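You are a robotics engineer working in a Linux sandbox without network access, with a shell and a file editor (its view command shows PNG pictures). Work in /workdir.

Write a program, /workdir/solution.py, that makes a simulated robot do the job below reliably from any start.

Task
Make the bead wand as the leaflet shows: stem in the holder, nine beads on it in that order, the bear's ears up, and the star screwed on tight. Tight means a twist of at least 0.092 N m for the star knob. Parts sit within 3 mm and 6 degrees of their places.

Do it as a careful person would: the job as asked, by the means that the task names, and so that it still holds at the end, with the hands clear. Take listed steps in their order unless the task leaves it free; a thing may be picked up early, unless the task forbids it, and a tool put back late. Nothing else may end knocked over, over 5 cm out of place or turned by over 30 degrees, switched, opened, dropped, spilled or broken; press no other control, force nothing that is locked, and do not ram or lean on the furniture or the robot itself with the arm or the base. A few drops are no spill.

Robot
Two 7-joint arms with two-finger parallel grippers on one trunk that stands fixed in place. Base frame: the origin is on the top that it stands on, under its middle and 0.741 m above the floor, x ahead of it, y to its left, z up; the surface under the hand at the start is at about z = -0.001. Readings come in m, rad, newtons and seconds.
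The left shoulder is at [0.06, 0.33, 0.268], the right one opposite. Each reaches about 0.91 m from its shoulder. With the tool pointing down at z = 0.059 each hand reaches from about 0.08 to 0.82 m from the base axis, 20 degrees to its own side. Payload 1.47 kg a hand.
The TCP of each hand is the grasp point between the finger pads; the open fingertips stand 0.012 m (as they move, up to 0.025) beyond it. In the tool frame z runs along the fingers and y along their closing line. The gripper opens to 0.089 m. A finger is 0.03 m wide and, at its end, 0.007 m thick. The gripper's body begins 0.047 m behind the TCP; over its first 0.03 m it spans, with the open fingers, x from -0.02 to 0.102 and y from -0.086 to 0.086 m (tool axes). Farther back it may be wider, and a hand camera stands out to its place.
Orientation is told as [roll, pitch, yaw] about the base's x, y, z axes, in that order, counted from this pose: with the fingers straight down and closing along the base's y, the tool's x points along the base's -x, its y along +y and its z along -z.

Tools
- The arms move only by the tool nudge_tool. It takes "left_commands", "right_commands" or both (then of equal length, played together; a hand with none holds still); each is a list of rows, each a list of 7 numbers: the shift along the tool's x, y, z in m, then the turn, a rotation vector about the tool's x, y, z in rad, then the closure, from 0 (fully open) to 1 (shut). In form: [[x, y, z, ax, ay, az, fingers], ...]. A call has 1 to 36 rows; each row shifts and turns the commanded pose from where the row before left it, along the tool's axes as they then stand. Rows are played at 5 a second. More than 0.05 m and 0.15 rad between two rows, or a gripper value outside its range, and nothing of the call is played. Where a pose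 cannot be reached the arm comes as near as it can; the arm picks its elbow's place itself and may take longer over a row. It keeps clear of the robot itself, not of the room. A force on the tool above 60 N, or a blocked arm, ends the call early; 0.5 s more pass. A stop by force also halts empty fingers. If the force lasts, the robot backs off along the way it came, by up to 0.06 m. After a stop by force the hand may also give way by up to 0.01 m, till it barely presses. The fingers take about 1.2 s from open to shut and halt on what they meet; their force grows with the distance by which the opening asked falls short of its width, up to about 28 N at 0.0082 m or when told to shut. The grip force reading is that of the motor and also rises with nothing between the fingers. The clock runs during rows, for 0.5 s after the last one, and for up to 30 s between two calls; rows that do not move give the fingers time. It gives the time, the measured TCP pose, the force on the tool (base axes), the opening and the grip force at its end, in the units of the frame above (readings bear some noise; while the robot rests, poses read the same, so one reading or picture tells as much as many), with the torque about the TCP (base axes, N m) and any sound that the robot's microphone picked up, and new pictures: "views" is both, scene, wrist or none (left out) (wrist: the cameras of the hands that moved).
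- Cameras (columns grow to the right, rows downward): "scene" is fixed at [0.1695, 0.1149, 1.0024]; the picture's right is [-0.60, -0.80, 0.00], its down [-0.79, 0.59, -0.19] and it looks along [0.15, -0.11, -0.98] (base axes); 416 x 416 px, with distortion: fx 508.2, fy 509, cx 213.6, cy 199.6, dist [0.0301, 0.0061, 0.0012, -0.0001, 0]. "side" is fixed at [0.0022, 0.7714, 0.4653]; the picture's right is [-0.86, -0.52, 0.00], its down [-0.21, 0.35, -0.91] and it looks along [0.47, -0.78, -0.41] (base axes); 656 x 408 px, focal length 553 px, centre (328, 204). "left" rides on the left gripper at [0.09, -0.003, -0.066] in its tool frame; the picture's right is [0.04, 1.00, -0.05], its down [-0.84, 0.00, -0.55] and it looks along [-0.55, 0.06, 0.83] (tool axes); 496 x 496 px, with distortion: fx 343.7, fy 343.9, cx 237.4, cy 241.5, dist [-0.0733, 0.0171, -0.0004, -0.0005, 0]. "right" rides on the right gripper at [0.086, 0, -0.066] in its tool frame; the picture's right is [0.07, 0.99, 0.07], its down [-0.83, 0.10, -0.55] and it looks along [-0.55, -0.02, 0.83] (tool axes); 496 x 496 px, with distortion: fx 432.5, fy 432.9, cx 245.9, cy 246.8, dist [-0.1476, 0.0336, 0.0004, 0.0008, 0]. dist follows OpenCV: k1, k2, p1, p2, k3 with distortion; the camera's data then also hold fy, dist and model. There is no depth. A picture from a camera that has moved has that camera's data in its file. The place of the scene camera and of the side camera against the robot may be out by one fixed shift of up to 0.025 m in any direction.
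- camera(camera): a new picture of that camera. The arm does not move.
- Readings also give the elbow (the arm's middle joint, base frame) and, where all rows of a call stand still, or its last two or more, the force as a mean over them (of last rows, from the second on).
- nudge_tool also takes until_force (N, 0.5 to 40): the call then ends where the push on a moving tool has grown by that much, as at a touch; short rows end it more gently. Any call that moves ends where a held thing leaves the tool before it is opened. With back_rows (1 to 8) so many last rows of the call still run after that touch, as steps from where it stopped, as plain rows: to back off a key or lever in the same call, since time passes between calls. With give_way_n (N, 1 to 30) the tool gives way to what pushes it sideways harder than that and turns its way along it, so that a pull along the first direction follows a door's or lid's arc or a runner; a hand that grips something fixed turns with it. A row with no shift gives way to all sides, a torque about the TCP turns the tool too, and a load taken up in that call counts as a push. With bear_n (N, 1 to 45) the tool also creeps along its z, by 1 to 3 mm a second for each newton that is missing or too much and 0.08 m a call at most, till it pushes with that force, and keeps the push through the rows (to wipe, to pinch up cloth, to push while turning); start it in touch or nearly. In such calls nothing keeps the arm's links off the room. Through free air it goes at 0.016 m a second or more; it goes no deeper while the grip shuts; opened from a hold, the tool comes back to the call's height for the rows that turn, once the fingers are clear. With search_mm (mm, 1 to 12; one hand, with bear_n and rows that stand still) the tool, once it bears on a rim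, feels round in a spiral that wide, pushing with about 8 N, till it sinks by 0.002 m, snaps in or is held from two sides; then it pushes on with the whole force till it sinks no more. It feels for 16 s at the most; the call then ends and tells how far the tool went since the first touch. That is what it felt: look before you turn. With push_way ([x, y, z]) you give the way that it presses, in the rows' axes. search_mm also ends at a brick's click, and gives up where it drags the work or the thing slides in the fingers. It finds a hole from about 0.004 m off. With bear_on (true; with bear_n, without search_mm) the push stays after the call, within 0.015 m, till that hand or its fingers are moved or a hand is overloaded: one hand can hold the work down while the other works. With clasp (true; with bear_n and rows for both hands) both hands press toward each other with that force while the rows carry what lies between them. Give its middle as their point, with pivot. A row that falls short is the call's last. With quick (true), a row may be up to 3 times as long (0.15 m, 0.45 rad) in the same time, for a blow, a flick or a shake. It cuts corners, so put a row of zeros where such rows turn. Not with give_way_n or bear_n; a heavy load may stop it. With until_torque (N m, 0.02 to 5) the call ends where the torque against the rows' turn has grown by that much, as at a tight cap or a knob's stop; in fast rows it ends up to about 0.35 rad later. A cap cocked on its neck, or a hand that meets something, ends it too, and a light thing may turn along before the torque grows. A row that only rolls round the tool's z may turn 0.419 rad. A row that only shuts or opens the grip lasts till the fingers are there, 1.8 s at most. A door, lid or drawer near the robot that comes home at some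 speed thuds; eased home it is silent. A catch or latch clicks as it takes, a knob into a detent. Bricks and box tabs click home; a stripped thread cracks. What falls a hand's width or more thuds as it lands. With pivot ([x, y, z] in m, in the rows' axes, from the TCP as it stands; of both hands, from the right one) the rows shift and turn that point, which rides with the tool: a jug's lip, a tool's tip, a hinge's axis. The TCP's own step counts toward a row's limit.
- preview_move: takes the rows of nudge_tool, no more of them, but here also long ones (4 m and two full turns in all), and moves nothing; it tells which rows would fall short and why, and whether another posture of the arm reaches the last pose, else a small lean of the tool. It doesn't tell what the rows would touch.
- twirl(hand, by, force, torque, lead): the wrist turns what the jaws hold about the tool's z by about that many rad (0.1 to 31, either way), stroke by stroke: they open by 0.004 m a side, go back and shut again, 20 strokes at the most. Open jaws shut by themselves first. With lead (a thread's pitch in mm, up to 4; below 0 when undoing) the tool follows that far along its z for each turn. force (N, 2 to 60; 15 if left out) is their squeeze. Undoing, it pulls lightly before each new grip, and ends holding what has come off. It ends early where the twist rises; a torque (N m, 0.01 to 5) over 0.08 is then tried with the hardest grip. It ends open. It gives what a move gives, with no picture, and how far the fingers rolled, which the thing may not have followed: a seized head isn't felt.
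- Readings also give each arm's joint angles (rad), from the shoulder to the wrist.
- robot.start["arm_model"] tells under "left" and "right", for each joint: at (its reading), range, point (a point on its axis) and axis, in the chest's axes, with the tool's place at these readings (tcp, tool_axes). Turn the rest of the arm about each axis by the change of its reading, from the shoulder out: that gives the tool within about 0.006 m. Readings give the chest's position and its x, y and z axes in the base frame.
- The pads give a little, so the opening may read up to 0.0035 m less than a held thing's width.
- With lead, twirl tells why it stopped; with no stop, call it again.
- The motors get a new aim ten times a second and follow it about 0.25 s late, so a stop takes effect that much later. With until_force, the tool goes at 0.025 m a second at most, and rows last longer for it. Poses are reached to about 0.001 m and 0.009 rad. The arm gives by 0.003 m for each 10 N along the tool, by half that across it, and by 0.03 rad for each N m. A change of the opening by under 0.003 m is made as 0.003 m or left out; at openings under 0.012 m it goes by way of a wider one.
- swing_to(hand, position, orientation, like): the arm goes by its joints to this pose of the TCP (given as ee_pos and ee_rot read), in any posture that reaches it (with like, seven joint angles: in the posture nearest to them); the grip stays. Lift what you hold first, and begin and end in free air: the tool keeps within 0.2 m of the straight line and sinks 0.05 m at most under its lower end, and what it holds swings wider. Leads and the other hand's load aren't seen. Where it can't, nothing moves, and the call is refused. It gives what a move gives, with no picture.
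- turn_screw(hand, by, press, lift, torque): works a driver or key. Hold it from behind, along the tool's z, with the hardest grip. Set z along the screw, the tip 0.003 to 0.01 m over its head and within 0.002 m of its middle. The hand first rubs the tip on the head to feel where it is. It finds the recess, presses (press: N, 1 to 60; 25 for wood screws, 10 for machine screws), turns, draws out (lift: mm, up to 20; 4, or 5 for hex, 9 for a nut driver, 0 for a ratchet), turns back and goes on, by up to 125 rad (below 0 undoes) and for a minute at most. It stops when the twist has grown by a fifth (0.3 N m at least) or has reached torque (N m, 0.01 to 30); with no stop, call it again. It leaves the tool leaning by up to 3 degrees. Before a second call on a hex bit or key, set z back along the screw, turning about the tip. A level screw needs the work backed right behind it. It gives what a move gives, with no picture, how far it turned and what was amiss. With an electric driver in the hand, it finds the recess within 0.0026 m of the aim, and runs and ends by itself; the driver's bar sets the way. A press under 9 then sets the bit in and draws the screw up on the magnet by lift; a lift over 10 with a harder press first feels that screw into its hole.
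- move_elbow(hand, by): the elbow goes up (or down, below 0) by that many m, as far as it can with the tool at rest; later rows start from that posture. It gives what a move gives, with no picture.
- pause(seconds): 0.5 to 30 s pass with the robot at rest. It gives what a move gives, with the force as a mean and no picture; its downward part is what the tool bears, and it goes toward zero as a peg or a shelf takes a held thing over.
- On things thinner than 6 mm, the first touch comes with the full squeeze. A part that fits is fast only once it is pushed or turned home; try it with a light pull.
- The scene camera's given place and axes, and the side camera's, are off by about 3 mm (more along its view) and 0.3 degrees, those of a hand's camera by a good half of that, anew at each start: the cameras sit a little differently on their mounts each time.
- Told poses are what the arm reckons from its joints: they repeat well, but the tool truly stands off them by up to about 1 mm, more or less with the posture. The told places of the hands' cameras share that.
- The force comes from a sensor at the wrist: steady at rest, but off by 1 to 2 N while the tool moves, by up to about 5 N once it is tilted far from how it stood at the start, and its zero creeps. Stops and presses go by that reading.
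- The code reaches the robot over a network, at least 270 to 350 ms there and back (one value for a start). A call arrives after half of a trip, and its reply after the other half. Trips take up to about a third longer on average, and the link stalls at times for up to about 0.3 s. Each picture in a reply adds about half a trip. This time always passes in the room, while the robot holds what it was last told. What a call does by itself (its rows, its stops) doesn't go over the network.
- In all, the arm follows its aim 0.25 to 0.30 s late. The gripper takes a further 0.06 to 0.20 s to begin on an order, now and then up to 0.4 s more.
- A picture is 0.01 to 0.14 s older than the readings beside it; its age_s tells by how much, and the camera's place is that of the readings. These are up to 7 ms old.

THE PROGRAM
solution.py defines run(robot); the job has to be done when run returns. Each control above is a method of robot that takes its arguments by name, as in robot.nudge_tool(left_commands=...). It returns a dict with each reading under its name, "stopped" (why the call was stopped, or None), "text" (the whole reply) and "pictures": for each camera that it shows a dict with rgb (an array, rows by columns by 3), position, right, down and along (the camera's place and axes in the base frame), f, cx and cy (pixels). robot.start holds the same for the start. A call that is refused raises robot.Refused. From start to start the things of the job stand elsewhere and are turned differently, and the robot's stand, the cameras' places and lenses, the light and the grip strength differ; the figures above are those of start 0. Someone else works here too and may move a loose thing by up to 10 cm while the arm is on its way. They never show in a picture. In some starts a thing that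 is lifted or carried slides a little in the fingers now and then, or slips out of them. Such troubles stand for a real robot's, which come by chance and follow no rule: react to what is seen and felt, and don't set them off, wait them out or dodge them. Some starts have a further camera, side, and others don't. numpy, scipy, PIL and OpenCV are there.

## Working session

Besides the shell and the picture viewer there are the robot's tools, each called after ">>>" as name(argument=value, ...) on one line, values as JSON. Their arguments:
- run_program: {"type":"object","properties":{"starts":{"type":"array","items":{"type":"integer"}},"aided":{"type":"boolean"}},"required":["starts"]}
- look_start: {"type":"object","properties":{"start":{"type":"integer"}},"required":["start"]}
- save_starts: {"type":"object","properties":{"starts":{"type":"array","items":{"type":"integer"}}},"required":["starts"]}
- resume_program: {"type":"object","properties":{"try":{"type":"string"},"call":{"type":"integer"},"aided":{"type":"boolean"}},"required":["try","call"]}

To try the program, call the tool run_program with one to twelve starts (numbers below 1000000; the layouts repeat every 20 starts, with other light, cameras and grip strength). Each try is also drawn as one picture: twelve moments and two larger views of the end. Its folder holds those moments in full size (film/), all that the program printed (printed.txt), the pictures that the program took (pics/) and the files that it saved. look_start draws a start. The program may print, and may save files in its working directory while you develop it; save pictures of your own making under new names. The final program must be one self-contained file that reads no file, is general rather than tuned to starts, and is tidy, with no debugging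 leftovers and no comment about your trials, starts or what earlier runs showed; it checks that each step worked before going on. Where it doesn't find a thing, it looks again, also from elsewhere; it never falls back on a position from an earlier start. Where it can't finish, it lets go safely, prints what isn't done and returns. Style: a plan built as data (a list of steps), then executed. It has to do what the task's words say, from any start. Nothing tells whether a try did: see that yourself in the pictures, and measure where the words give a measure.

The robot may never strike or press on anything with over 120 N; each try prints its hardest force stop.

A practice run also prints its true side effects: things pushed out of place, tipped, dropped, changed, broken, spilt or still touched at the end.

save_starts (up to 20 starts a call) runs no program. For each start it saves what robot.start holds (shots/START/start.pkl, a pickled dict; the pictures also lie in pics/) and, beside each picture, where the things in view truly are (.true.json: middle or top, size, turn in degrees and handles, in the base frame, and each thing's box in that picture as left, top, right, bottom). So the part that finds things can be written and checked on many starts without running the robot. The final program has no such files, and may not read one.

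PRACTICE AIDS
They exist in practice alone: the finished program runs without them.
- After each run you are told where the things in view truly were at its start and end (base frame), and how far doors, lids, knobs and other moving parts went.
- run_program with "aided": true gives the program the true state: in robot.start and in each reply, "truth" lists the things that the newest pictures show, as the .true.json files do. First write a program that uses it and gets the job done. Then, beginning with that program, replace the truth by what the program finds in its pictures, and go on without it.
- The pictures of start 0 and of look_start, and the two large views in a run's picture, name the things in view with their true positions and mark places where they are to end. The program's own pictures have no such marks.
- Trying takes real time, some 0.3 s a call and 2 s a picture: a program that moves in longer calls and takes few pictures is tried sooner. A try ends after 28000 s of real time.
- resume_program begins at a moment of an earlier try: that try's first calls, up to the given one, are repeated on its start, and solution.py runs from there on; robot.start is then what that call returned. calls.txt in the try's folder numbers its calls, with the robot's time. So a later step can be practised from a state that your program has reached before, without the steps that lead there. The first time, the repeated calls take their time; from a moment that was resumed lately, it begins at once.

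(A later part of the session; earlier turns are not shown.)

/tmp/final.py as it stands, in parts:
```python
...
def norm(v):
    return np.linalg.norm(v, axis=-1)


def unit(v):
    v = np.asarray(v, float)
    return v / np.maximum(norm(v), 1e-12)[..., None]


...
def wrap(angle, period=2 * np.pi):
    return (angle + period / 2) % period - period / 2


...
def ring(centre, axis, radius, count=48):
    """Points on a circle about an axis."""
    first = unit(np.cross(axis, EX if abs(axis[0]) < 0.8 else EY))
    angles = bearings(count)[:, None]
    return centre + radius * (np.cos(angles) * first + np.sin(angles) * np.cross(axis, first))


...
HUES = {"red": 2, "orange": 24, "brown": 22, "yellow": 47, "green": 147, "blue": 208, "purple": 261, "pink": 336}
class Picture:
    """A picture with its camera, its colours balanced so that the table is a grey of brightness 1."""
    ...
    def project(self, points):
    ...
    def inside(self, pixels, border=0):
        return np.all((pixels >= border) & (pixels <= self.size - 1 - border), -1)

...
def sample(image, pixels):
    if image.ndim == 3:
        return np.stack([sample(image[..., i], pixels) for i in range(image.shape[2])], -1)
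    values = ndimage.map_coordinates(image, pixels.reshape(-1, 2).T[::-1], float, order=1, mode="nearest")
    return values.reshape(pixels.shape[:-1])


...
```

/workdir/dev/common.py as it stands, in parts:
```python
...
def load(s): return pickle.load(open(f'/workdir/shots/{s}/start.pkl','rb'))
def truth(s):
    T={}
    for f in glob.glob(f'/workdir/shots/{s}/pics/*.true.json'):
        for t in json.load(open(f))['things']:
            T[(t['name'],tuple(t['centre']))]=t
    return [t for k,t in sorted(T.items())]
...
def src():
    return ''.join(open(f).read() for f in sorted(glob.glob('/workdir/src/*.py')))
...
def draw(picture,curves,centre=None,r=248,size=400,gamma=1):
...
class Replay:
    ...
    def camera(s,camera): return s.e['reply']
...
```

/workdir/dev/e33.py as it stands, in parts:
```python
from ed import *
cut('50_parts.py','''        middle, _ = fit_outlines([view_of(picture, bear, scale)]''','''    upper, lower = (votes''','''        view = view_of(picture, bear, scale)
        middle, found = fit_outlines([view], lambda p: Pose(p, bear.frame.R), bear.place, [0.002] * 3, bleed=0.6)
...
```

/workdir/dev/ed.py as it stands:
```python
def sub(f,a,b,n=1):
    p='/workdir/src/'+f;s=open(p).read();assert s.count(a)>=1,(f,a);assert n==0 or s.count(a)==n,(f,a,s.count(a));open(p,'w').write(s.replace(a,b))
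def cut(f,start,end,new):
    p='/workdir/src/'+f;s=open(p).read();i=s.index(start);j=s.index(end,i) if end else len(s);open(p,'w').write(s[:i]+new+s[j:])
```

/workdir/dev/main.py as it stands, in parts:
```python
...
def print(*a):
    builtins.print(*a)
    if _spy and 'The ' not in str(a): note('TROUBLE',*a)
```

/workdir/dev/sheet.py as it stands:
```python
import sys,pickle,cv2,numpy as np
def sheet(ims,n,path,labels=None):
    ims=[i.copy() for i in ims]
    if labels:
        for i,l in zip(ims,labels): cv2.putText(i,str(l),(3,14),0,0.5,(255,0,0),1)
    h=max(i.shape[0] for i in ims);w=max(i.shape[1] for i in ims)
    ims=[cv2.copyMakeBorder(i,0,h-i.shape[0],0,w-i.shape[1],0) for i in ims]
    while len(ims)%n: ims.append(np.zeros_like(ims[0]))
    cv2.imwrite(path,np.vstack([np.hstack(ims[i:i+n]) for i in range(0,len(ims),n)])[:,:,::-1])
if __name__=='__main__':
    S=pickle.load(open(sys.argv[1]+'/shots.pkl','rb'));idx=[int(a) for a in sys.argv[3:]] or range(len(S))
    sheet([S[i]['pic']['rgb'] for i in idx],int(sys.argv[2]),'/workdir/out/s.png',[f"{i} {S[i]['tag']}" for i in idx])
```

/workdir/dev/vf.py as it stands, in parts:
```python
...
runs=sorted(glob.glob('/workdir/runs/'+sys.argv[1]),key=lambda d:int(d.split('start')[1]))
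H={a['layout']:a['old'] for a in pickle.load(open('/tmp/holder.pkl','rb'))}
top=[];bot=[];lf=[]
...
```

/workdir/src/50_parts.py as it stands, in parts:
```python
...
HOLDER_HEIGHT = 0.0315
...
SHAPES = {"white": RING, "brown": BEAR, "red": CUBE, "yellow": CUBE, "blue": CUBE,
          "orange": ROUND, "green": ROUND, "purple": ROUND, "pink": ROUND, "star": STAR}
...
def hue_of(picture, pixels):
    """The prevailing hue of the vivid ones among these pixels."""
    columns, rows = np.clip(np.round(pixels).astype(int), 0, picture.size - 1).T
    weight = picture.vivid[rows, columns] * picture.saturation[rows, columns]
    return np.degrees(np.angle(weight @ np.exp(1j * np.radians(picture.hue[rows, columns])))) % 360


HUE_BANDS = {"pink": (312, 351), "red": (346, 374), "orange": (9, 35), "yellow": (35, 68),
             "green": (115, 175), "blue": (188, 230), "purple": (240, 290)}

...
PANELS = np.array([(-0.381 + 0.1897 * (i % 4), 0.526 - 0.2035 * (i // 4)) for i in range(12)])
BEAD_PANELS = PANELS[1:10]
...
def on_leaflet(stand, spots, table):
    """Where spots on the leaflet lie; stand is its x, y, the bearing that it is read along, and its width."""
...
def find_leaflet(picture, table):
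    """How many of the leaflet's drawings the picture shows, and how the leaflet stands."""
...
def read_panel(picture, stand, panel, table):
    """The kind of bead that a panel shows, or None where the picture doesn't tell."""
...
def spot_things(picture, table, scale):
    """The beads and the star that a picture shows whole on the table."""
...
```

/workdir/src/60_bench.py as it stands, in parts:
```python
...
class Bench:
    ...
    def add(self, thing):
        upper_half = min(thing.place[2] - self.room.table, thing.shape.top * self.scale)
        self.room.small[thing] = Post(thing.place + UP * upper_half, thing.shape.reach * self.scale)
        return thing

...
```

View /workdir/out/s.png

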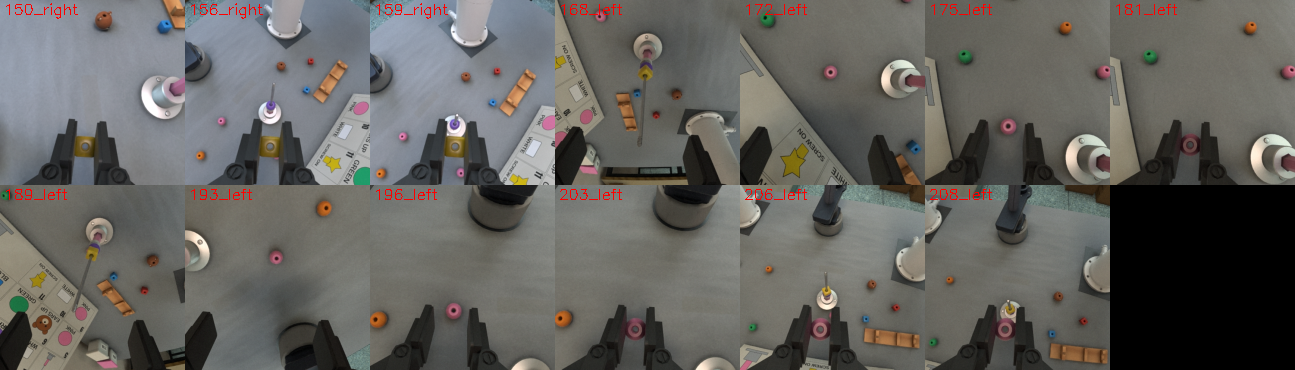

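>>> run_program(starts=[124,123,132,138,128,133,135,137,121,134])

```text
start 124: the program ran to its end; ended at 858 s after 432 calls; force stops 0; side effects: none; picture: runs/031_start124/film.png
truly, at the start (base frame, m): wand stem middle [0.376, 0.181, 0.012], turned 14.0 degrees; white ring bead middle [0.213, 0.032, -0.002], turned -131.0 degrees; purple round bead middle [0.324, -0.094, 0.001], turned 95.0 degrees; yellow cube bead middle [0.27, 0.229, 0.001], turned 22.0 degrees; pink round bead middle [0.39, 0.022, 0.001], turned 66.0 degrees; bear head bead middle [0.173, -0.07, 0.004], turned -92.0 degrees; green round bead middle [0.266, -0.017, 0.001], turned -162.0 degrees; blue cube bead middle [0.409, -0.205, 0.001], turned -120.0 degrees; pink round bead middle [0.308, 0.217, 0.001], turned 24.0 degrees; white ring bead middle [0.368, -0.085, -0.002], turned -12.0 degrees; star knob middle [0.414, -0.276, 0.0], turned -75.0 degrees; orange round bead middle [0.312, -0.216, 0.001], turned -128.0 degrees; wand leaflet middle [0.59, 0.058, 0.125], turned -78.0 degrees; red cube bead middle [0.275, 0.181, 0.001], turned -34.0 degrees; yellow lidded tub middle [0.723, -0.386, 0.024], turned -126.0 degrees
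truly, at the end (base frame, m): wand stem middle [0.329, -0.001, 0.119], turned -79.0 degrees; white ring bead middle [0.33, -0.001, 0.222], turned 162.0 degrees; purple round bead middle [0.329, -0.001, 0.099], turned 112.0 degrees; yellow cube bead middle [0.329, -0.001, 0.116], turned 44.0 degrees; pink round bead middle [0.329, -0.001, 0.133], turned 39.0 degrees; bear head bead middle [0.329, -0.001, 0.153], turned -95.0 degrees; green round bead middle [0.33, -0.001, 0.173], turned -160.0 degrees; blue cube bead middle [0.33, -0.001, 0.19], turned -92.0 degrees; pink round bead middle [0.33, -0.001, 0.208], turned -50.0 degrees; white ring bead middle [0.329, -0.001, 0.084], turned -14.0 degrees; star knob middle [0.329, -0.001, 0.252], turned -162.0 degrees; orange round bead middle [0.312, -0.216, 0.001], turned -128.0 degrees; red cube bead middle [0.275, 0.181, 0.001], turned -34.0 degrees
The star is tightened with 0.148 N m.
The bead wand is finished.

start 123: the program ran to its end; ended at 1029 s after 495 calls; force stops 0; side effects: none; picture: runs/031_start123/film.png
truly, at the start (base frame, m): wand stem middle [0.392, 0.171, 0.012], turned 3.0 degrees; white ring bead middle [0.259, 0.012, -0.002], turned -144.0 degrees; purple round bead middle [0.297, -0.112, 0.001], turned 134.0 degrees; yellow cube bead middle [0.29, -0.275, 0.001], turned 9.0 degrees; pink round bead middle [0.247, 0.084, 0.001], turned 6.0 degrees; bear head bead middle [0.379, 0.338, 0.004], turned -79.0 degrees; green round bead middle [0.37, 0.006, 0.001], turned -143.0 degrees; blue cube bead middle [0.209, 0.342, 0.001], turned 37.0 degrees; pink round bead middle [0.428, 0.037, 0.001], turned -151.0 degrees; white ring bead middle [0.309, -0.352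, -0.002], turned -73.0 degrees; star knob middle [0.354, -0.318, -0.001], turned -95.0 degrees; wand leaflet middle [0.568, 0.026, 0.119], turned -89.0 degrees; red cube bead middle [0.296, 0.192, 0.001], turned -89.0 degrees; orange round bead middle [0.257, -0.2, 0.001], turned -104.0 degrees; white lidded tub middle [0.617, 0.421, 0.022], turned -78.0 degrees; yellow lidded tub middle [0.642, -0.441, 0.022], turned -98.0 degrees
truly, at the end (base frame, m): wand stem middle [0.313, -0.001, 0.116], turned -86.0 degrees; white ring bead middle [0.314, -0.001, 0.081], turned -152.0 degrees; purple round bead middle [0.314, -0.001, 0.095], turned 144.0 degrees; yellow cube bead middle [0.313, -0.001, 0.112], turned -66.0 degrees; pink round bead middle [0.313, -0.001, 0.129], turned 26.0 degrees; bear head bead middle [0.314, -0.001, 0.148], turned -164.0 degrees; green round bead middle [0.314, -0.001, 0.168], turned -165.0 degrees; blue cube bead middle [0.313, -0.001, 0.185], turned 68.0 degrees; pink round bead middle [0.313, -0.001, 0.201], turned 141.0 degrees; white ring bead middle [0.313, -0.001, 0.215], turned -112.0 degrees; star knob middle [0.313, -0.001, 0.245], turned 54.0 degrees; orange round bead middle [0.257, -0.2, 0.001], turned -104.0 degrees; red cube bead middle [0.296, 0.192, 0.001], turned -89.0 degrees
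thread bead 2: the fingers didn't close on the purple part
start the star on its thread: the star part has shifted in the fingers
The star is tightened with 0.149 N m.
The bead wand is finished.

start 132: the program ran to its end; ended at 1015 s after 495 calls; force stops 0; side effects: none; picture: runs/031_start132/film.png
truly, at the start (base frame, m): wand stem middle [0.367, 0.102, 0.014], turned 17.0 degrees; white ring bead middle [0.399, -0.481, 0.0], turned -127.0 degrees; purple round bead middle [0.198, -0.258, 0.003], turned -167.0 degrees; yellow cube bead middle [0.25, -0.151, 0.003], turned -138.0 degrees; pink round bead middle [0.243, -0.002, 0.003], turned -78.0 degrees; bear head bead middle [0.323, -0.185, 0.006], turned 78.0 degrees; green round bead middle [0.207, -0.14, 0.003], turned -97.0 degrees; blue cube bead middle [0.422, -0.145, 0.003], turned -131.0 degrees; pink round bead middle [0.223, 0.064, 0.003], turned 29.0 degrees; white ring bead middle [0.372, -0.19, 0.0], turned 64.0 degrees; star knob middle [0.268, 0.26, 0.002], turned -47.0 degrees; wand leaflet middle [0.543, 0.004, 0.132], turned -73.0 degrees; orange round bead middle [0.306, -0.295, 0.003], turned -36.0 degrees; red cube bead middle [0.261, 0.112, 0.003], turned -14.0 degrees; white lidded tub middle [0.536, 0.383, 0.026], turned -74.0 degrees
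truly, at the end (base frame, m): wand stem middle [0.324, -0.082, 0.116], turned -76.0 degrees; white ring bead middle [0.324, -0.082, 0.214], turned -48.0 degrees; purple round bead middle [0.324, -0.082, 0.096], turned 127.0 degrees; yellow cube bead middle [0.325, -0.082, 0.113], turned -158.0 degrees; pink round bead middle [0.324, -0.082, 0.129], turned -47.0 degrees; bear head bead middle [0.324, -0.082, 0.148], turned 81.0 degrees; green round bead middle [0.325, -0.082, 0.167], turned -92.0 degrees; blue cube bead middle [0.324, -0.082, 0.184], turned -69.0 degrees; pink round bead middle [0.324, -0.082, 0.2], turned 12.0 degrees; white ring bead middle [0.324, -0.082, 0.082], turned 87.0 degrees; star knob middle [0.324, -0.082, 0.243], turned -111.0 degrees; orange round bead middle [0.306, -0.295, 0.003], turned -36.0 degrees
read the leaflet: the leaflet can't be read
thread bead 6: the green part is no longer where it was
The star is tightened with 0.147 N m.
The bead wand is finished.

start 138: the program ran to its end; ended at 913 s after 445 calls; force stops 0; side effects: none; picture: runs/031_start138/film.png
truly, at the start (base frame, m): wand stem middle [0.371, 0.039, 0.01], turned -9.0 degrees; white ring bead middle [0.28, -0.229, -0.003], turned 161.0 degrees; purple round bead middle [0.146, -0.102, -0.001], turned 75.0 degrees; yellow cube bead middle [0.161, -0.388, -0.001], turned -34.0 degrees; pink round bead middle [0.172, -0.189, -0.001], turned -125.0 degrees; bear head bead middle [0.085, -0.159, 0.002], turned 7.0 degrees; green round bead middle [0.312, 0.03, -0.001], turned 24.0 degrees; blue cube bead middle [0.209, 0.237, -0.001], turned -51.0 degrees; pink round bead middle [0.374, 0.223, -0.001], turned 79.0 degrees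; white ring bead middle [0.316, -0.147, -0.003], turned -167.0 degrees; star knob middle [0.315, -0.094, -0.002], turned -152.0 degrees; wand leaflet middle [0.512, -0.095, 0.13], turned -98.0 degrees; red cube bead middle [0.287, 0.077, -0.001], turned -75.0 degrees; white lidded tub middle [0.639, 0.234, 0.022], turned -100.0 degrees; pink lidded tub middle [0.659, 0.329, 0.022], turned -114.0 degrees; orange round bead middle [0.142, -0.307, -0.001], turned -149.0 degrees
truly, at the end (base frame, m): wand stem middle [0.258, -0.111, 0.115], turned -100.0 degrees; white ring bead middle [0.257, -0.112, 0.215], turned 134.0 degrees; purple round bead middle [0.258, -0.112, 0.094], turned 80.0 degrees; yellow cube bead middle [0.258, -0.112, 0.111], turned -47.0 degrees; pink round bead middle [0.258, -0.112, 0.128], turned -105.0 degrees; bear head bead middle [0.257, -0.111, 0.148], turned 8.0 degrees; green round bead middle [0.258, -0.111, 0.167], turned -48.0 degrees; blue cube bead middle [0.258, -0.111, 0.184], turned -25.0 degrees; pink round bead middle [0.257, -0.111, 0.201], turned 60.0 degrees; white ring bead middle [0.258, -0.111, 0.08], turned -152.0 degrees; star knob middle [0.258, -0.111, 0.244], turned -72.0 degrees; orange round bead middle [0.142, -0.307, -0.001], turned -149.0 degrees
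The star is tightened with 0.144 N m.
The bead wand is finished.

start 128: the program ran to its end; ended at 873 s after 442 calls; force stops 0; side effects: none; picture: runs/031_start128/film.png
truly, at the start (base frame, m): wand stem middle [0.296, 0.195, 0.014], turned 5.0 degrees; white ring bead middle [0.078, -0.096, 0.001], turned 72.0 degrees; purple round bead middle [0.331, -0.239, 0.003], turned 14.0 degrees; yellow cube bead middle [0.213, 0.129, 0.003], turned -112.0 degrees; pink round bead middle [0.101, -0.005, 0.003], turned 120.0 degrees; bear head bead middle [0.355, 0.307, 0.006], turned -60.0 degrees; green round bead middle [0.152, 0.063, 0.003], turned -91.0 degrees; blue cube bead middle [0.219, 0.175, 0.003], turned 85.0 degrees; pink round bead middle [0.048, 0.107, 0.003], turned -56.0 degrees; white ring bead middle [0.313, -0.042, 0.001], turned 0.0 degrees; star knob middle [0.24, -0.055, 0.002], turned 50.0 degrees; wand leaflet middle [0.482, -0.001, 0.127], turned -84.0 degrees; red cube bead middle [0.194, 0.23, 0.003], turned -71.0 degrees; white lidded tub middle [0.501, 0.452, 0.023], turned -67.0 degrees; yellow lidded tub middle [0.572, -0.402, 0.023], turned -132.0 degrees; orange round bead middle [0.174, -0.182, 0.003], turned -55.0 degrees
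truly, at the end (base frame, m): wand stem middle [0.226, 0.02, 0.118], turned -85.0 degrees; white ring bead middle [0.226, 0.02, 0.217], turned 67.0 degrees; purple round bead middle [0.227, 0.019, 0.098], turned -51.0 degrees; yellow cube bead middle [0.227, 0.02, 0.114], turned -90.0 degrees; pink round bead middle [0.227, 0.02, 0.131], turned 100.0 degrees; bear head bead middle [0.227, 0.02, 0.15], turned 93.0 degrees; green round bead middle [0.227, 0.019, 0.17], turned -116.0 degrees; blue cube bead middle [0.227, 0.019, 0.187], turned 88.0 degrees; pink round bead middle [0.227, 0.02, 0.203], turned -70.0 degrees; white ring bead middle [0.227, 0.019, 0.084], turned -36.0 degrees; star knob middle [0.226, 0.02, 0.246], turned 65.0 degrees; red cube bead middle [0.194, 0.23, 0.003], turned -71.0 degrees; orange round bead middle [0.174, -0.182, 0.003], turned -55.0 degrees
thread bead 7: the blue part is no longer where it was
The star is tightened with 0.152 N m.
The bead wand is finished.

start 133: the program ran to its end; ended at 1132 s after 523 calls; force stops 0; side effects: none; picture: runs/031_start133/film.png
truly, at the start (base frame, m): wand stem middle [0.468, 0.169, 0.011], turned -12.0 degrees; white ring bead middle [0.362, -0.016, -0.002], turned 138.0 degrees; purple round bead middle [0.288, -0.012, 0.0], turned 60.0 degrees; yellow cube bead middle [0.299, 0.219, 0.0], turned 31.0 degrees; pink round bead middle [0.586, 0.29, 0.0], turned 99.0 degrees; bear head bead middle [0.149, -0.093, 0.003], turned 48.0 degrees; green round bead middle [0.298, -0.114, 0.0], turned 117.0 degrees; blue cube bead middle [0.208, 0.212, 0.0], turned 51.0 degrees; pink round bead middle [0.037, -0.172, 0.0], turned 53.0 degrees; white ring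 bead middle [0.491, 0.355, -0.002], turned 68.0 degrees; star knob middle [0.369, -0.287, -0.001], turned 38.0 degrees; red cube bead middle [0.388, 0.215, 0.0], turned -98.0 degrees; wand leaflet middle [0.584, -0.013, 0.125], turned -98.0 degrees; orange round bead middle [0.217, -0.156, 0.0], turned -98.0 degrees; white lidded tub middle [0.756, 0.345, 0.022], turned -110.0 degrees
truly, at the end (base frame, m): wand stem middle [0.344, 0.024, 0.106], turned 76.0 degrees; white ring bead middle [0.344, 0.023, 0.075], turned 142.0 degrees; purple round bead middle [0.343, 0.023, 0.088], turned 55.0 degrees; yellow cube bead middle [0.343, 0.024, 0.103], turned -22.0 degrees; pink round bead middle [0.344, 0.023, 0.118], turned 30.0 degrees; bear head bead middle [0.343, 0.024, 0.137], turned 48.0 degrees; green round bead middle [0.344, 0.024, 0.155], turned 156.0 degrees; blue cube bead middle [0.344, 0.023, 0.17], turned -114.0 degrees; pink round bead middle [0.343, 0.024, 0.185], turned 73.0 degrees; white ring bead middle [0.343, 0.023, 0.198], turned -1.0 degrees; star knob middle [0.344, 0.024, 0.225], turned -149.0 degrees; red cube bead middle [0.388, 0.215, 0.0], turned -98.0 degrees; orange round bead middle [0.217, -0.156, 0.0], turned -98.0 degrees
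thread bead 7: the blue part is no longer where it was
thread bead 7: the blue part has slipped out of the fingers
The star is tightened with 0.147 N m.
The bead wand is finished.

start 135: the program ran to its end; ended at 871 s after 449 calls; force stops 0; side effects: none; picture: runs/031_start135/film.png
truly, at the start (base frame, m): wand stem middle [0.4, 0.153, 0.011], turned 15.0 degrees; white ring bead middle [0.473, -0.033, -0.002], turned -137.0 degrees; purple round bead middle [0.405, -0.129, 0.0], turned -149.0 degrees; yellow cube bead middle [0.517, -0.285, 0.0], turned 160.0 degrees; pink round bead middle [0.195, 0.216, 0.0], turned 68.0 degrees; bear head bead middle [0.14, 0.154, 0.003], turned 104.0 degrees; green round bead middle [0.277, 0.039, 0.0], turned 58.0 degrees; blue cube bead middle [0.325, 0.114, 0.0], turned -58.0 degrees; pink round bead middle [0.319, 0.059, 0.0], turned -2.0 degrees; white ring bead middle [0.403, -0.239, -0.002], turned 51.0 degrees; star knob middle [0.43, -0.296, -0.001], turned 172.0 degrees; wand leaflet middle [0.592, 0.068, 0.122], turned -75.0 degrees; orange round bead middle [0.337, -0.25, 0.0], turned -40.0 degrees; red cube bead middle [0.312, 0.163, 0.0], turned -129.0 degrees; white lidded tub middle [0.569, 0.444, 0.023], turned -79.0 degrees
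truly, at the end (base frame, m): wand stem middle [0.356, -0.031, 0.114], turned -78.0 degrees; white ring bead middle [0.355, -0.031, 0.08], turned -133.0 degrees; purple round bead middle [0.356, -0.031, 0.094], turned -136.0 degrees; yellow cube bead middle [0.355, -0.032, 0.11], turned -160.0 degrees; pink round bead middle [0.356, -0.031, 0.199], turned 62.0 degrees; bear head bead middle [0.356, -0.031, 0.146], turned 71.0 degrees; green round bead middle [0.355, -0.031, 0.166], turned 60.0 degrees; blue cube bead middle [0.356, -0.032, 0.182], turned -93.0 degrees; pink round bead middle [0.355, -0.031, 0.127], turned -95.0 degrees; white ring bead middle [0.356, -0.031, 0.212], turned 23.0 degrees; star knob middle [0.356, -0.031, 0.241], turned 128.0 degrees; orange round bead middle [0.337, -0.25, 0.0], turned -40.0 degrees; red cube bead middle [0.312, 0.163, 0.0], turned -129.0 degrees
thread bead 2: the fingers didn't close on the purple part
The star is tightened with 0.143 N m.
The bead wand is finished.

start 137: the program ran to its end; ended at 854 s after 438 calls; force stops 0; side effects: none; picture: runs/031_start137/film.png
truly, at the start (base frame, m): wand stem middle [0.377, 0.053, 0.014], turned -10.0 degrees; white ring bead middle [0.343, 0.184, 0.0], turned -159.0 degrees; purple round bead middle [0.148, -0.132, 0.003], turned 9.0 degrees; yellow cube bead middle [0.241, 0.04, 0.003], turned 168.0 degrees; pink round bead middle [0.286, 0.225, 0.003], turned -174.0 degrees; bear head bead middle [0.254, -0.006, 0.006], turned 97.0 degrees; green round bead middle [0.268, -0.323, 0.003], turned -175.0 degrees; blue cube bead middle [0.307, 0.016, 0.003], turned -13.0 degrees; pink round bead middle [0.181, -0.079, 0.003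], turned -160.0 degrees; white ring bead middle [0.322, -0.207, 0.0], turned 121.0 degrees; star knob middle [0.209, -0.442, 0.001], turned 16.0 degrees; wand leaflet middle [0.525, -0.045, 0.124], turned -102.0 degrees; red cube bead middle [0.288, 0.099, 0.003], turned -117.0 degrees; yellow lidded tub middle [0.451, -0.614, 0.024], turned -112.0 degrees; white lidded tub middle [0.659, 0.23, 0.024], turned -101.0 degrees
truly, at the end (base frame, m): wand stem middle [0.257, -0.093, 0.115], turned -104.0 degrees; white ring bead middle [0.257, -0.092, 0.213], turned -167.0 degrees; purple round bead middle [0.257, -0.093, 0.096], turned -26.0 degrees; yellow cube bead middle [0.257, -0.093, 0.112], turned 154.0 degrees; pink round bead middle [0.257, -0.093, 0.199], turned 46.0 degrees; bear head bead middle [0.257, -0.092, 0.147], turned 74.0 degrees; green round bead middle [0.257, -0.093, 0.167], turned 135.0 degrees; blue cube bead middle [0.257, -0.092, 0.183], turned -50.0 degrees; pink round bead middle [0.257, -0.092, 0.128], turned -169.0 degrees; white ring bead middle [0.257, -0.093, 0.082], turned 145.0 degrees; star knob middle [0.257, -0.093, 0.242], turned -2.0 degrees; orange round bead middle [0.135, -0.284, 0.003], turned -130.0 degrees
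The star is tightened with 0.140 N m.
The bead wand is finished.

start 121: the program ran to its end; ended at 842 s after 447 calls; force stops 0; side effects: none; picture: runs/031_start121/film.png
truly, at the start (base frame, m): wand stem middle [0.39, -0.011, 0.007], turned 3.0 degrees; white ring bead middle [0.423, -0.224, -0.005], turned 52.0 degrees; purple round bead middle [0.116, -0.567, -0.002], turned 116.0 degrees; yellow cube bead middle [0.273, -0.233, -0.002], turned -10.0 degrees; pink round bead middle [0.265, -0.27, -0.002], turned 116.0 degrees; bear head bead middle [0.387, -0.159, 0.0], turned -53.0 degrees; green round bead middle [0.377, -0.479, -0.002], turned 47.0 degrees; blue cube bead middle [0.283, -0.041, -0.002], turned -65.0 degrees; pink round bead middle [0.288, 0.066, -0.002], turned -116.0 degrees; white ring bead middle [0.188, -0.181, -0.005], turned -174.0 degrees; star knob middle [0.26, -0.47, -0.004], turned 21.0 degrees; wand leaflet middle [0.575, -0.176, 0.129], turned -88.0 degrees; orange round bead middle [0.249, -0.397, -0.002], turned -158.0 degrees; yellow lidded tub middle [0.637, -0.633, 0.022], turned -52.0 degrees; red cube bead middle [0.301, 0.004, -0.002], turned -109.0 degrees; white lidded tub middle [0.615, 0.238, 0.022], turned -82.0 degrees
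truly, at the end (base frame, m): wand stem middle [0.311, -0.186, 0.1], turned -88.0 degrees; white ring bead middle [0.311, -0.186, 0.07], turned -17.0 degrees; purple round bead middle [0.311, -0.186, 0.082], turned -114.0 degrees; yellow cube bead middle [0.311, -0.186, 0.097], turned 23.0 degrees; pink round bead middle [0.311, -0.186, 0.112], turned 116.0 degrees; bear head bead middle [0.311, -0.186, 0.129], turned -27.0 degrees; green round bead middle [0.311, -0.186, 0.147], turned 110.0 degrees; blue cube bead middle [0.311, -0.186, 0.161], turned -46.0 degrees; pink round bead middle [0.311, -0.186, 0.176], turned 170.0 degrees; white ring bead middle [0.311, -0.186, 0.189], turned -170.0 degrees; star knob middle [0.311, -0.186, 0.215], turned 142.0 degrees; orange round bead middle [0.249, -0.397, -0.002], turned -158.0 degrees
The star is tightened with 0.145 N m.
The bead wand is finished.

start 134: the program ran to its end; ended at 908 s after 453 calls; force stops 0; side effects: none; picture: runs/031_start134/film.png
truly, at the start (base frame, m): wand stem middle [0.323, 0.266, 0.019], turned 11.0 degrees; white ring bead middle [0.321, 0.065, 0.005], turned -45.0 degrees; purple round bead middle [0.153, 0.113, 0.008], turned -39.0 degrees; yellow cube bead middle [0.164, 0.042, 0.008], turned -91.0 degrees; pink round bead middle [0.363, 0.027, 0.008], turned 144.0 degrees; bear head bead middle [0.181, 0.205, 0.011], turned 37.0 degrees; green round bead middle [0.415, -0.091, 0.008], turned -56.0 degrees; blue cube bead middle [0.288, 0.211, 0.008], turned -163.0 degrees; pink round bead middle [0.201, -0.03, 0.008], turned -56.0 degrees; white ring bead middle [0.253, -0.243, 0.005], turned 54.0 degrees; star knob middle [0.325, -0.241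, 0.007], turned 37.0 degrees; wand leaflet middle [0.527, 0.13, 0.134], turned -80.0 degrees; orange round bead middle [0.237, -0.124, 0.008], turned -37.0 degrees; red cube bead middle [0.227, 0.292, 0.008], turned -41.0 degrees
truly, at the end (base frame, m): wand stem middle [0.267, 0.086, 0.123], turned 101.0 degrees; white ring bead middle [0.267, 0.086, 0.089], turned -110.0 degrees; purple round bead middle [0.267, 0.086, 0.103], turned -41.0 degrees; yellow cube bead middle [0.267, 0.085, 0.119], turned -44.0 degrees; pink round bead middle [0.267, 0.086, 0.136], turned 165.0 degrees; bear head bead middle [0.267, 0.086, 0.155], turned 60.0 degrees; green round bead middle [0.267, 0.086, 0.175], turned -51.0 degrees; blue cube bead middle [0.267, 0.086, 0.191], turned 159.0 degrees; pink round bead middle [0.267, 0.087, 0.208], turned -78.0 degrees; white ring bead middle [0.267, 0.086, 0.222], turned 8.0 degrees; star knob middle [0.267, 0.086, 0.251], turned 142.0 degrees; red cube bead middle [0.227, 0.292, 0.008], turned -41.0 degrees
thread bead 5: the brown part is no longer where it was
The star is tightened with 0.144 N m.
The bead wand is finished.
```

```bash
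cd /workdir/dev && cat > t18.py <<'E'
from common import *
import sys,os
exec(src())
def P_(f):
    d=json.load(open(f));d['rgb']=cv2.imread(f[:-5]+'.png')[...,::-1];return Picture(d)
d='/workdir/runs/031_start132';ims=[];lab=[]
for f in [f for f in sorted(glob.glob(d+'/pics/*.json')) if 'true' not in f][:12]:
    P=P_(f);k,st=find_leaflet(P,-0.005)
    print(os.path.basename(f),k,st,[read_panel(P,st,p,-0.005) for p in BEAD_PANELS] if k else '')
    ims.append(draw(P,[P.project(on_leaflet(st,PANELS[i:i+6],-0.005)) for i in (0,6)] if k else [],size=300));lab.append(os.path.basename(f))
sheet(ims,4,'/workdir/out/s.png',lab)
E
python t18.py
```

```text
000_left.json 5 [0.3676 0.0482 0.3276 0.3701] ['pink', 'brown', 'green', None, 'pink', 'white', 'yellow', 'pink', 'white']
000_right.json 4 [ 0.4986 -0.1818  0.3067  0.4325] ['yellow', 'purple', None, 'green', 'blue', 'yellow', None, 'yellow', None]
000_scene.json 10 [ 0.4613 -0.0187  0.2841  0.4405] [None, 'purple', 'yellow', 'pink', 'brown', 'green', 'blue', 'pink', 'white']
000_side.json 7 [ 0.4527 -0.026   0.2879  0.4425] ['white', 'purple', 'yellow', 'pink', 'brown', 'green', 'blue', 'pink', 'white']
004_left.json 6 [ 0.4469 -0.0279  0.2874  0.4346] ['white', 'purple', 'yellow', 'pink', 'brown', 'green', 'blue', 'pink', 'white']
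006_left.json 6 [ 0.4463 -0.0278  0.2888  0.4359] ['white', 'purple', 'yellow', 'pink', 'brown', 'green', 'blue', 'pink', 'white']
009_left.json 6 [ 0.4471 -0.028   0.286   0.435 ] ['white', 'purple', 'yellow', 'pink', 'brown', 'green', 'blue', 'pink', 'white']
011_left.json 7 [ 0.4457 -0.0261  0.2798  0.4335] ['white', 'purple', 'yellow', 'pink', 'brown', 'green', 'blue', None, 'white']
014_left.json 8 [ 0.4469 -0.028   0.2889  0.4337] ['white', 'purple', 'yellow', 'pink', 'brown', 'green', 'blue', 'pink', 'white']
016_left.json 6 [ 0.4465 -0.0278  0.2883  0.4354] ['white', 'purple', 'yellow', 'pink', 'brown', 'green', 'blue', 'pink', 'white']
019_left.json 6 [ 0.4457 -0.0277  0.2902  0.435 ] ['white', 'purple', 'yellow', 'pink', 'brown', 'green', 'blue', 'pink', 'white']
021_left.json 7 [ 0.4463 -0.0262  0.2807  0.4333] ['white', 'purple', 'yellow', 'pink', 'brown', 'green', 'blue', 'pink', 'white']
```

View /workdir/out/s.png

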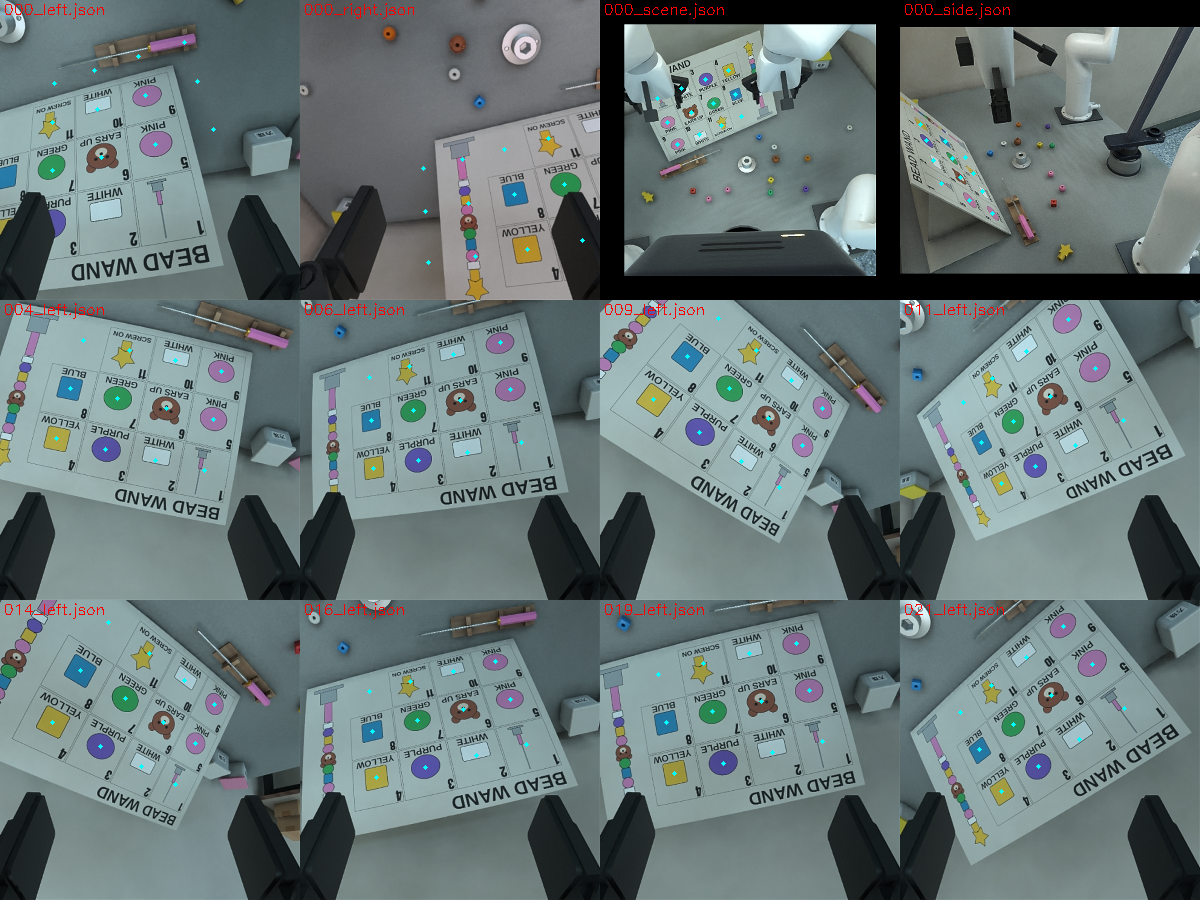

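```bash
cd /workdir/dev && ls ../shots | wc -l; cat > t19.py <<'E'
from common import *
import sys,os
exec(src())
def P_(f):
    d=json.load(open(f));d['rgb']=cv2.imread(f[:-5]+'.png')[...,::-1];return Picture(d)
R=[];seen=set();ORDER=['white', 'purple', 'yellow', 'pink', 'brown', 'green', 'blue', 'pink', 'white']
for d in sorted(glob.glob('/workdir/runs/0*'))[::-1]:
    n=int(d.split('start')[1]);F=[f for f in sorted(glob.glob(d+'/pics/*.json')) if 'true' not in f and not os.path.basename(f).startswith('000')]
    if n in seen or len(F)<60 or d.split('/')[-1]<'016': continue
    seen.add(n)
    for f in F[:2]:
        P=P_(f);k,st=find_leaflet(P,-0.005);o=[read_panel(P,st,p,-0.005) for p in BEAD_PANELS]
        px=P.project(on_leaflet(st,BEAD_PANELS+(0.03,0.0),-0.005));h=sample(P.hue,px.round());s=sample(P.saturation,px);v=sample(P.value,px)
        R.append((n,k,h,s,v))
        if k<8 or o!=ORDER: print(n,k,'' if o==ORDER else o,h.round()[1:8],s.round(2)[1:8],v.round(2)[1:8])
print(len(seen),np.bincount([r[1] for r in R]))
for i in (2,3,4): a=np.array([r[i] for r in R]);print(np.percentile(a,[0,5,50,95,100],axis=0).round(2))
E
python t19.py
```

```text
40
132 6  [252.  46. 312.  13. 142. 201. 310.] [0.49 0.65 0.34 0.45 0.64 0.74 0.34] [1.07 1.3  1.18 0.81 0.98 1.15 1.16]
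132 6  [250.  46. 308.  11. 143. 202. 308.] [0.5  0.65 0.34 0.43 0.65 0.75 0.34] [1.24 1.41 1.25 0.86 1.06 1.26 1.22]
46 7  [252.  45. 312.  12. 140. 200. 311.] [0.56 0.77 0.4  0.5  0.74 0.82 0.4 ] [1.31 1.44 1.37 0.93 1.11 1.27 1.35]
43 7  [250.  47. 311.  12. 140. 200. 311.] [0.5  0.66 0.34 0.46 0.66 0.75 0.35] [1.21 1.47 1.37 0.91 1.1  1.25 1.31]
40 10 ['white', 'purple', 'yellow', 'pink', 'brown', 'green', 'blue', None, 'white'] [253.  48. 316.  15. 146. 205. 315.] [0.61 0.87 0.45 0.6  0.83 0.89 0.44] [1.16 1.21 1.18 0.77 0.92 1.19 1.25]
19 7  [253.  52. 312.  15. 153. 209. 311.] [0.49 0.57 0.31 0.41 0.59 0.7  0.31] [1.2  1.32 1.24 0.77 0.98 1.23 1.17]
5 7  [251.  48. 313.  15. 144. 204. 309.] [0.5  0.65 0.33 0.47 0.64 0.74 0.33] [1.25 1.41 1.31 0.88 1.05 1.3  1.34]
5 7  [252.  48. 310.  13. 145. 204. 309.] [0.51 0.65 0.33 0.45 0.64 0.73 0.34] [1.31 1.45 1.38 0.86 1.1  1.33 1.37]
10 7  [252.  46. 312.  11. 138. 202. 310.] [0.6  0.88 0.46 0.58 0.8  0.89 0.46] [1.56 1.72 1.62 1.12 1.33 1.61 1.58]
76 [  0   0   0   0   0   0   2   6   2  17 125]
[[ 54.23 249.77  44.77 308.15  11.24 137.9  199.57 308.35 187.24]
 [190.14 252.08  46.13 311.97  12.67 141.71 201.75 311.06 196.33]
 [209.2  256.16  51.4  322.31  20.64 150.71 208.14 322.44 209.87]
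 [224.69 261.39  57.59 332.86  28.03 160.69 214.49 333.91 223.38]
 [242.55 264.65  59.17 336.51  29.79 164.79 216.19 337.23 262.97]]
[[0.01 0.47 0.57 0.3  0.41 0.58 0.69 0.3  0.02]
 [0.03 0.49 0.65 0.33 0.47 0.62 0.71 0.33 0.05]
 [0.08 0.54 0.76 0.38 0.56 0.71 0.78 0.38 0.1 ]
 [0.12 0.59 0.89 0.44 0.67 0.8  0.86 0.44 0.13]
 [0.14 0.61 0.92 0.46 0.7  0.83 0.89 0.46 0.16]]
[[1.15 0.91 1.04 1.06 0.68 0.81 0.99 1.05 1.24]
 [1.24 0.98 1.11 1.12 0.73 0.86 1.05 1.09 1.29]
 [1.47 1.19 1.29 1.28 0.84 1.01 1.3  1.26 1.49]
 [1.77 1.44 1.58 1.55 1.04 1.26 1.55 1.56 1.83]
 [1.99 1.79 1.9  1.79 1.21 1.41 1.76 1.68 1.93]]
```

>>> save_starts(starts=[1000,1001,1002,1003,1004,1005,1006,1007,1008,1009,1010,1011,1012,1013,1014,1015,1016,1017,1018,1019])

```text
shots/1000: start.pkl, pics/000_scene.true.json, pics/000_right.true.json, pics/000_left.true.json, pics/000_side.true.json
shots/1001: start.pkl, pics/000_scene.true.json, pics/000_right.true.json, pics/000_left.true.json, pics/000_side.true.json
shots/1002: start.pkl, pics/000_scene.true.json, pics/000_right.true.json, pics/000_left.true.json, pics/000_side.true.json
shots/1003: start.pkl, pics/000_scene.true.json, pics/000_right.true.json, pics/000_left.true.json, pics/000_side.true.json
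shots/1004: start.pkl, pics/000_scene.true.json, pics/000_right.true.json, pics/000_left.true.json, pics/000_side.true.json
shots/1005: start.pkl, pics/000_scene.true.json, pics/000_right.true.json, pics/000_left.true.json, pics/000_side.true.json
shots/1006: start.pkl, pics/000_scene.true.json, pics/000_right.true.json, pics/000_left.true.json, pics/000_side.true.json
shots/1007: start.pkl, pics/000_scene.true.json, pics/000_right.true.json, pics/000_left.true.json, pics/000_side.true.json
shots/1008: start.pkl, pics/000_scene.true.json, pics/000_right.true.json, pics/000_left.true.json, pics/000_side.true.json
shots/1009: start.pkl, pics/000_scene.true.json, pics/000_right.true.json, pics/000_left.true.json, pics/000_side.true.json
shots/1010: start.pkl, pics/000_scene.true.json, pics/000_right.true.json, pics/000_left.true.json, pics/000_side.true.json
shots/1011: start.pkl, pics/000_scene.true.json, pics/000_right.true.json, pics/000_left.true.json, pics/000_side.true.json
shots/1012: start.pkl, pics/000_scene.true.json, pics/000_right.true.json, pics/000_left.true.json, pics/000_side.true.json
shots/1013: start.pkl, pics/000_scene.true.json, pics/000_right.true.json, pics/000_left.true.json, pics/000_side.true.json
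shots/1014: start.pkl, pics/000_scene.true.json, pics/000_right.true.json, pics/000_left.true.json, pics/000_side.true.json
shots/1015: start.pkl, pics/000_scene.true.json, pics/000_right.true.json, pics/000_left.true.json, pics/000_side.true.json
shots/1016: start.pkl, pics/000_scene.true.json, pics/000_right.true.json, pics/000_left.true.json, pics/000_side.true.json
shots/1017: start.pkl, pics/000_scene.true.json, pics/000_right.true.json, pics/000_left.true.json, pics/000_side.true.json
shots/1018: start.pkl, pics/000_scene.true.json, pics/000_right.true.json, pics/000_left.true.json, pics/000_side.true.json
shots/1019: start.pkl, pics/000_scene.true.json, pics/000_right.true.json, pics/000_left.true.json, pics/000_side.true.json
```

```bash
cd /workdir/dev && cat > t20.py <<'E'
from common import *
import sys,os
exec(src())
def D_(f):
    d=json.load(open(f));d['rgb']=cv2.imread(f[:-5]+'.png')[...,::-1];return d
H={a['layout']:a['old'] for a in pickle.load(open('/tmp/holder.pkl','rb'))}
def kind(n): return {'bear':'brown'}.get(n.split()[0],n.split()[0])
TT={}
for l in range(20):
    T=[]
    for t in truth(l)+truth(l+20):
        if kind(t['name']) in SHAPES and 'tub' not in t['name'] and all(norm(np.subtract(t['centre'],u[1]))>0.005 for u in T): T.append((kind(t['name']),np.array(t['centre'])))
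    TT[l]=T
sets={}
if sys.argv[1]=='runs':
  for d in sorted(glob.glob('/workdir/runs/0*')):
    n=int(d.split('start')[1]);F=[f for f in sorted(glob.glob(d+'/pics/*.json')) if 'true' not in f and not os.path.basename(f).startswith('000')]
    if len(F)>=60 and d.split('/')[-1]>='016': sets[n]=F[2:10]
else:
  for d in glob.glob('/workdir/shots/*'): sets[int(d.split('/')[-1])]=[f for f in glob.glob(d+'/pics/*.json') if f.endswith(('left.json','right.json'))]
S={};wrong=[];miss={}
for n,F in sorted(sets.items()):
    v=H[n%20];s=v[4];table=v[2]-HOLDER_HEIGHT*s
    for f in F:
        P=Picture(D_(f));seen=spot_things(P,table,s)
        for k,c in TT[n%20]:
            t=unit(P.camera.p-c)
            if not P.inside(P.project(c),30) or t[2]<0.7 or P.project(c)[1]>270: continue
            m=[x for x in seen if norm(x.place-c)<0.012]
            px=P.project(ring(c,t,0.0055*s,24));sat=np.median(sample(P.saturation,px));val=np.median(sample(P.value,px))
            if m and m[0].kind!=k: wrong.append((n,k,m[0].kind,round(m[0].hue),round(sat,2)))
            if m or (k!='white' and sat>0.2 and abs(wrap(hue_of(P,px)-HUES.get(k,47),360))<40): S.setdefault(k,[]).append((HUES.get(k,47)+wrap(hue_of(P,px)-HUES.get(k,47),360),sat,val,sat*val,len(m)))
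            if not m: miss.setdefault(k,[]).append((n,f,P.project(c),draw(P,[],P.project(c),40,100)))
print(len(sets),'wrong',wrong)
for k,a in S.items(): a=np.array(a);print(k,len(a),'miss',len(miss.get(k,[])),np.percentile(a[:,:4],[0,1,50,99,100],axis=0).T.round(2).tolist())
M=[(k,*m) for k in miss for m in miss[k]][:78]
sheet([m[4] for m in M],13,'/workdir/out/s.png',[f'{m[1]} {m[0]}' for m in M])
E
python - <<'E'
from ed import *
sub('50_parts.py','"pink": (312, 351)','"pink": (292, 351)')
sub('50_parts.py','"blue": (188, 230), "purple": (240, 290)','"blue": (184, 232), "purple": (234, 290)')
sub('50_parts.py','"green": (115, 175)','"green": (110, 180)')
E
python t20.py runs
```

```text
76 wrong [(2, 'red', 'orange', 11, np.float64(0.84)), (6, 'red', 'orange', 12, np.float64(0.73)), (22, 'red', 'orange', 14, np.float64(0.74)), (63, 'red', 'orange', 12, np.float64(0.87)), (63, 'red', 'orange', 12, np.float64(0.83)), (78, 'red', 'orange', 11, np.float64(0.85)), (78, 'red', 'orange', 12, np.float64(0.85)), (78, 'red', 'orange', 12, np.float64(0.79)), (100, 'red', 'orange', 11, np.float64(0.76)), (108, 'red', 'orange', 13, np.float64(0.82)), (115, 'red', 'orange', 13, np.float64(0.79)), (115, 'red', 'orange', 13, np.float64(0.77)), (119, 'red', 'orange', 12, np.float64(0.68)), (119, 'red', 'orange', 13, np.float64(0.71)), (121, 'red', 'orange', 12, np.float64(0.62))]
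brown 165 miss 0 [[9.98, 10.38, 19.15, 27.62, 28.05], [0.41, 0.43, 0.61, 0.73, 0.76], [0.55, 0.67, 0.96, 1.35, 1.38], [0.25, 0.36, 0.58, 0.84, 0.92]]
pink 323 miss 0 [[322.88, 324.18, 337.06, 350.46, 352.11], [0.3, 0.33, 0.42, 0.51, 0.52], [0.71, 0.79, 1.36, 1.79, 1.85], [0.28, 0.36, 0.58, 0.85, 0.9]]
white 323 miss 2 [[0.0, 0.0, 0.0, 0.0, 0.0], [0.01, 0.02, 0.09, 0.14, 0.15], [0.72, 0.89, 1.49, 1.94, 2.08], [0.01, 0.03, 0.13, 0.24, 0.25]]
yellow 163 miss 0 [[38.05, 38.33, 45.98, 53.09, 54.36], [0.54, 0.56, 0.71, 0.85, 0.89], [0.75, 0.85, 1.43, 1.97, 2.06], [0.54, 0.58, 1.01, 1.52, 1.56]]
blue 180 miss 0 [[195.66, 198.11, 208.29, 217.09, 218.33], [0.43, 0.51, 0.65, 0.78, 0.8], [0.55, 0.67, 1.19, 1.8, 1.9], [0.34, 0.38, 0.77, 1.24, 1.38]]
orange 116 miss 0 [[17.19, 17.31, 24.65, 32.99, 33.89], [0.48, 0.51, 0.71, 0.95, 0.95], [0.76, 0.88, 1.44, 1.94, 2.18], [0.38, 0.56, 1.01, 1.46, 1.57]]
red 130 miss 0 [[-9.81, -9.0, 3.01, 13.67, 14.19], [0.52, 0.54, 0.69, 0.85, 0.87], [0.67, 0.75, 1.23, 1.66, 2.04], [0.43, 0.47, 0.85, 1.36, 1.43]]
purple 205 miss 0 [[254.6, 255.62, 263.22, 273.82, 276.77], [0.31, 0.34, 0.49, 0.56, 0.59], [0.66, 0.67, 1.06, 1.53, 1.68], [0.28, 0.31, 0.51, 0.77, 0.85]]
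star 113 miss 3 [[39.62, 39.84, 45.46, 52.51, 60.85], [0.46, 0.48, 0.74, 0.9, 0.91], [1.18, 1.27, 1.69, 2.14, 2.46], [0.76, 0.78, 1.24, 1.74, 1.85]]
green 185 miss 0 [[130.8, 131.86, 142.79, 155.67, 157.31], [0.38, 0.39, 0.61, 0.75, 0.76], [0.51, 0.61, 0.99, 1.36, 1.36], [0.31, 0.36, 0.59, 0.88, 0.96]]
```

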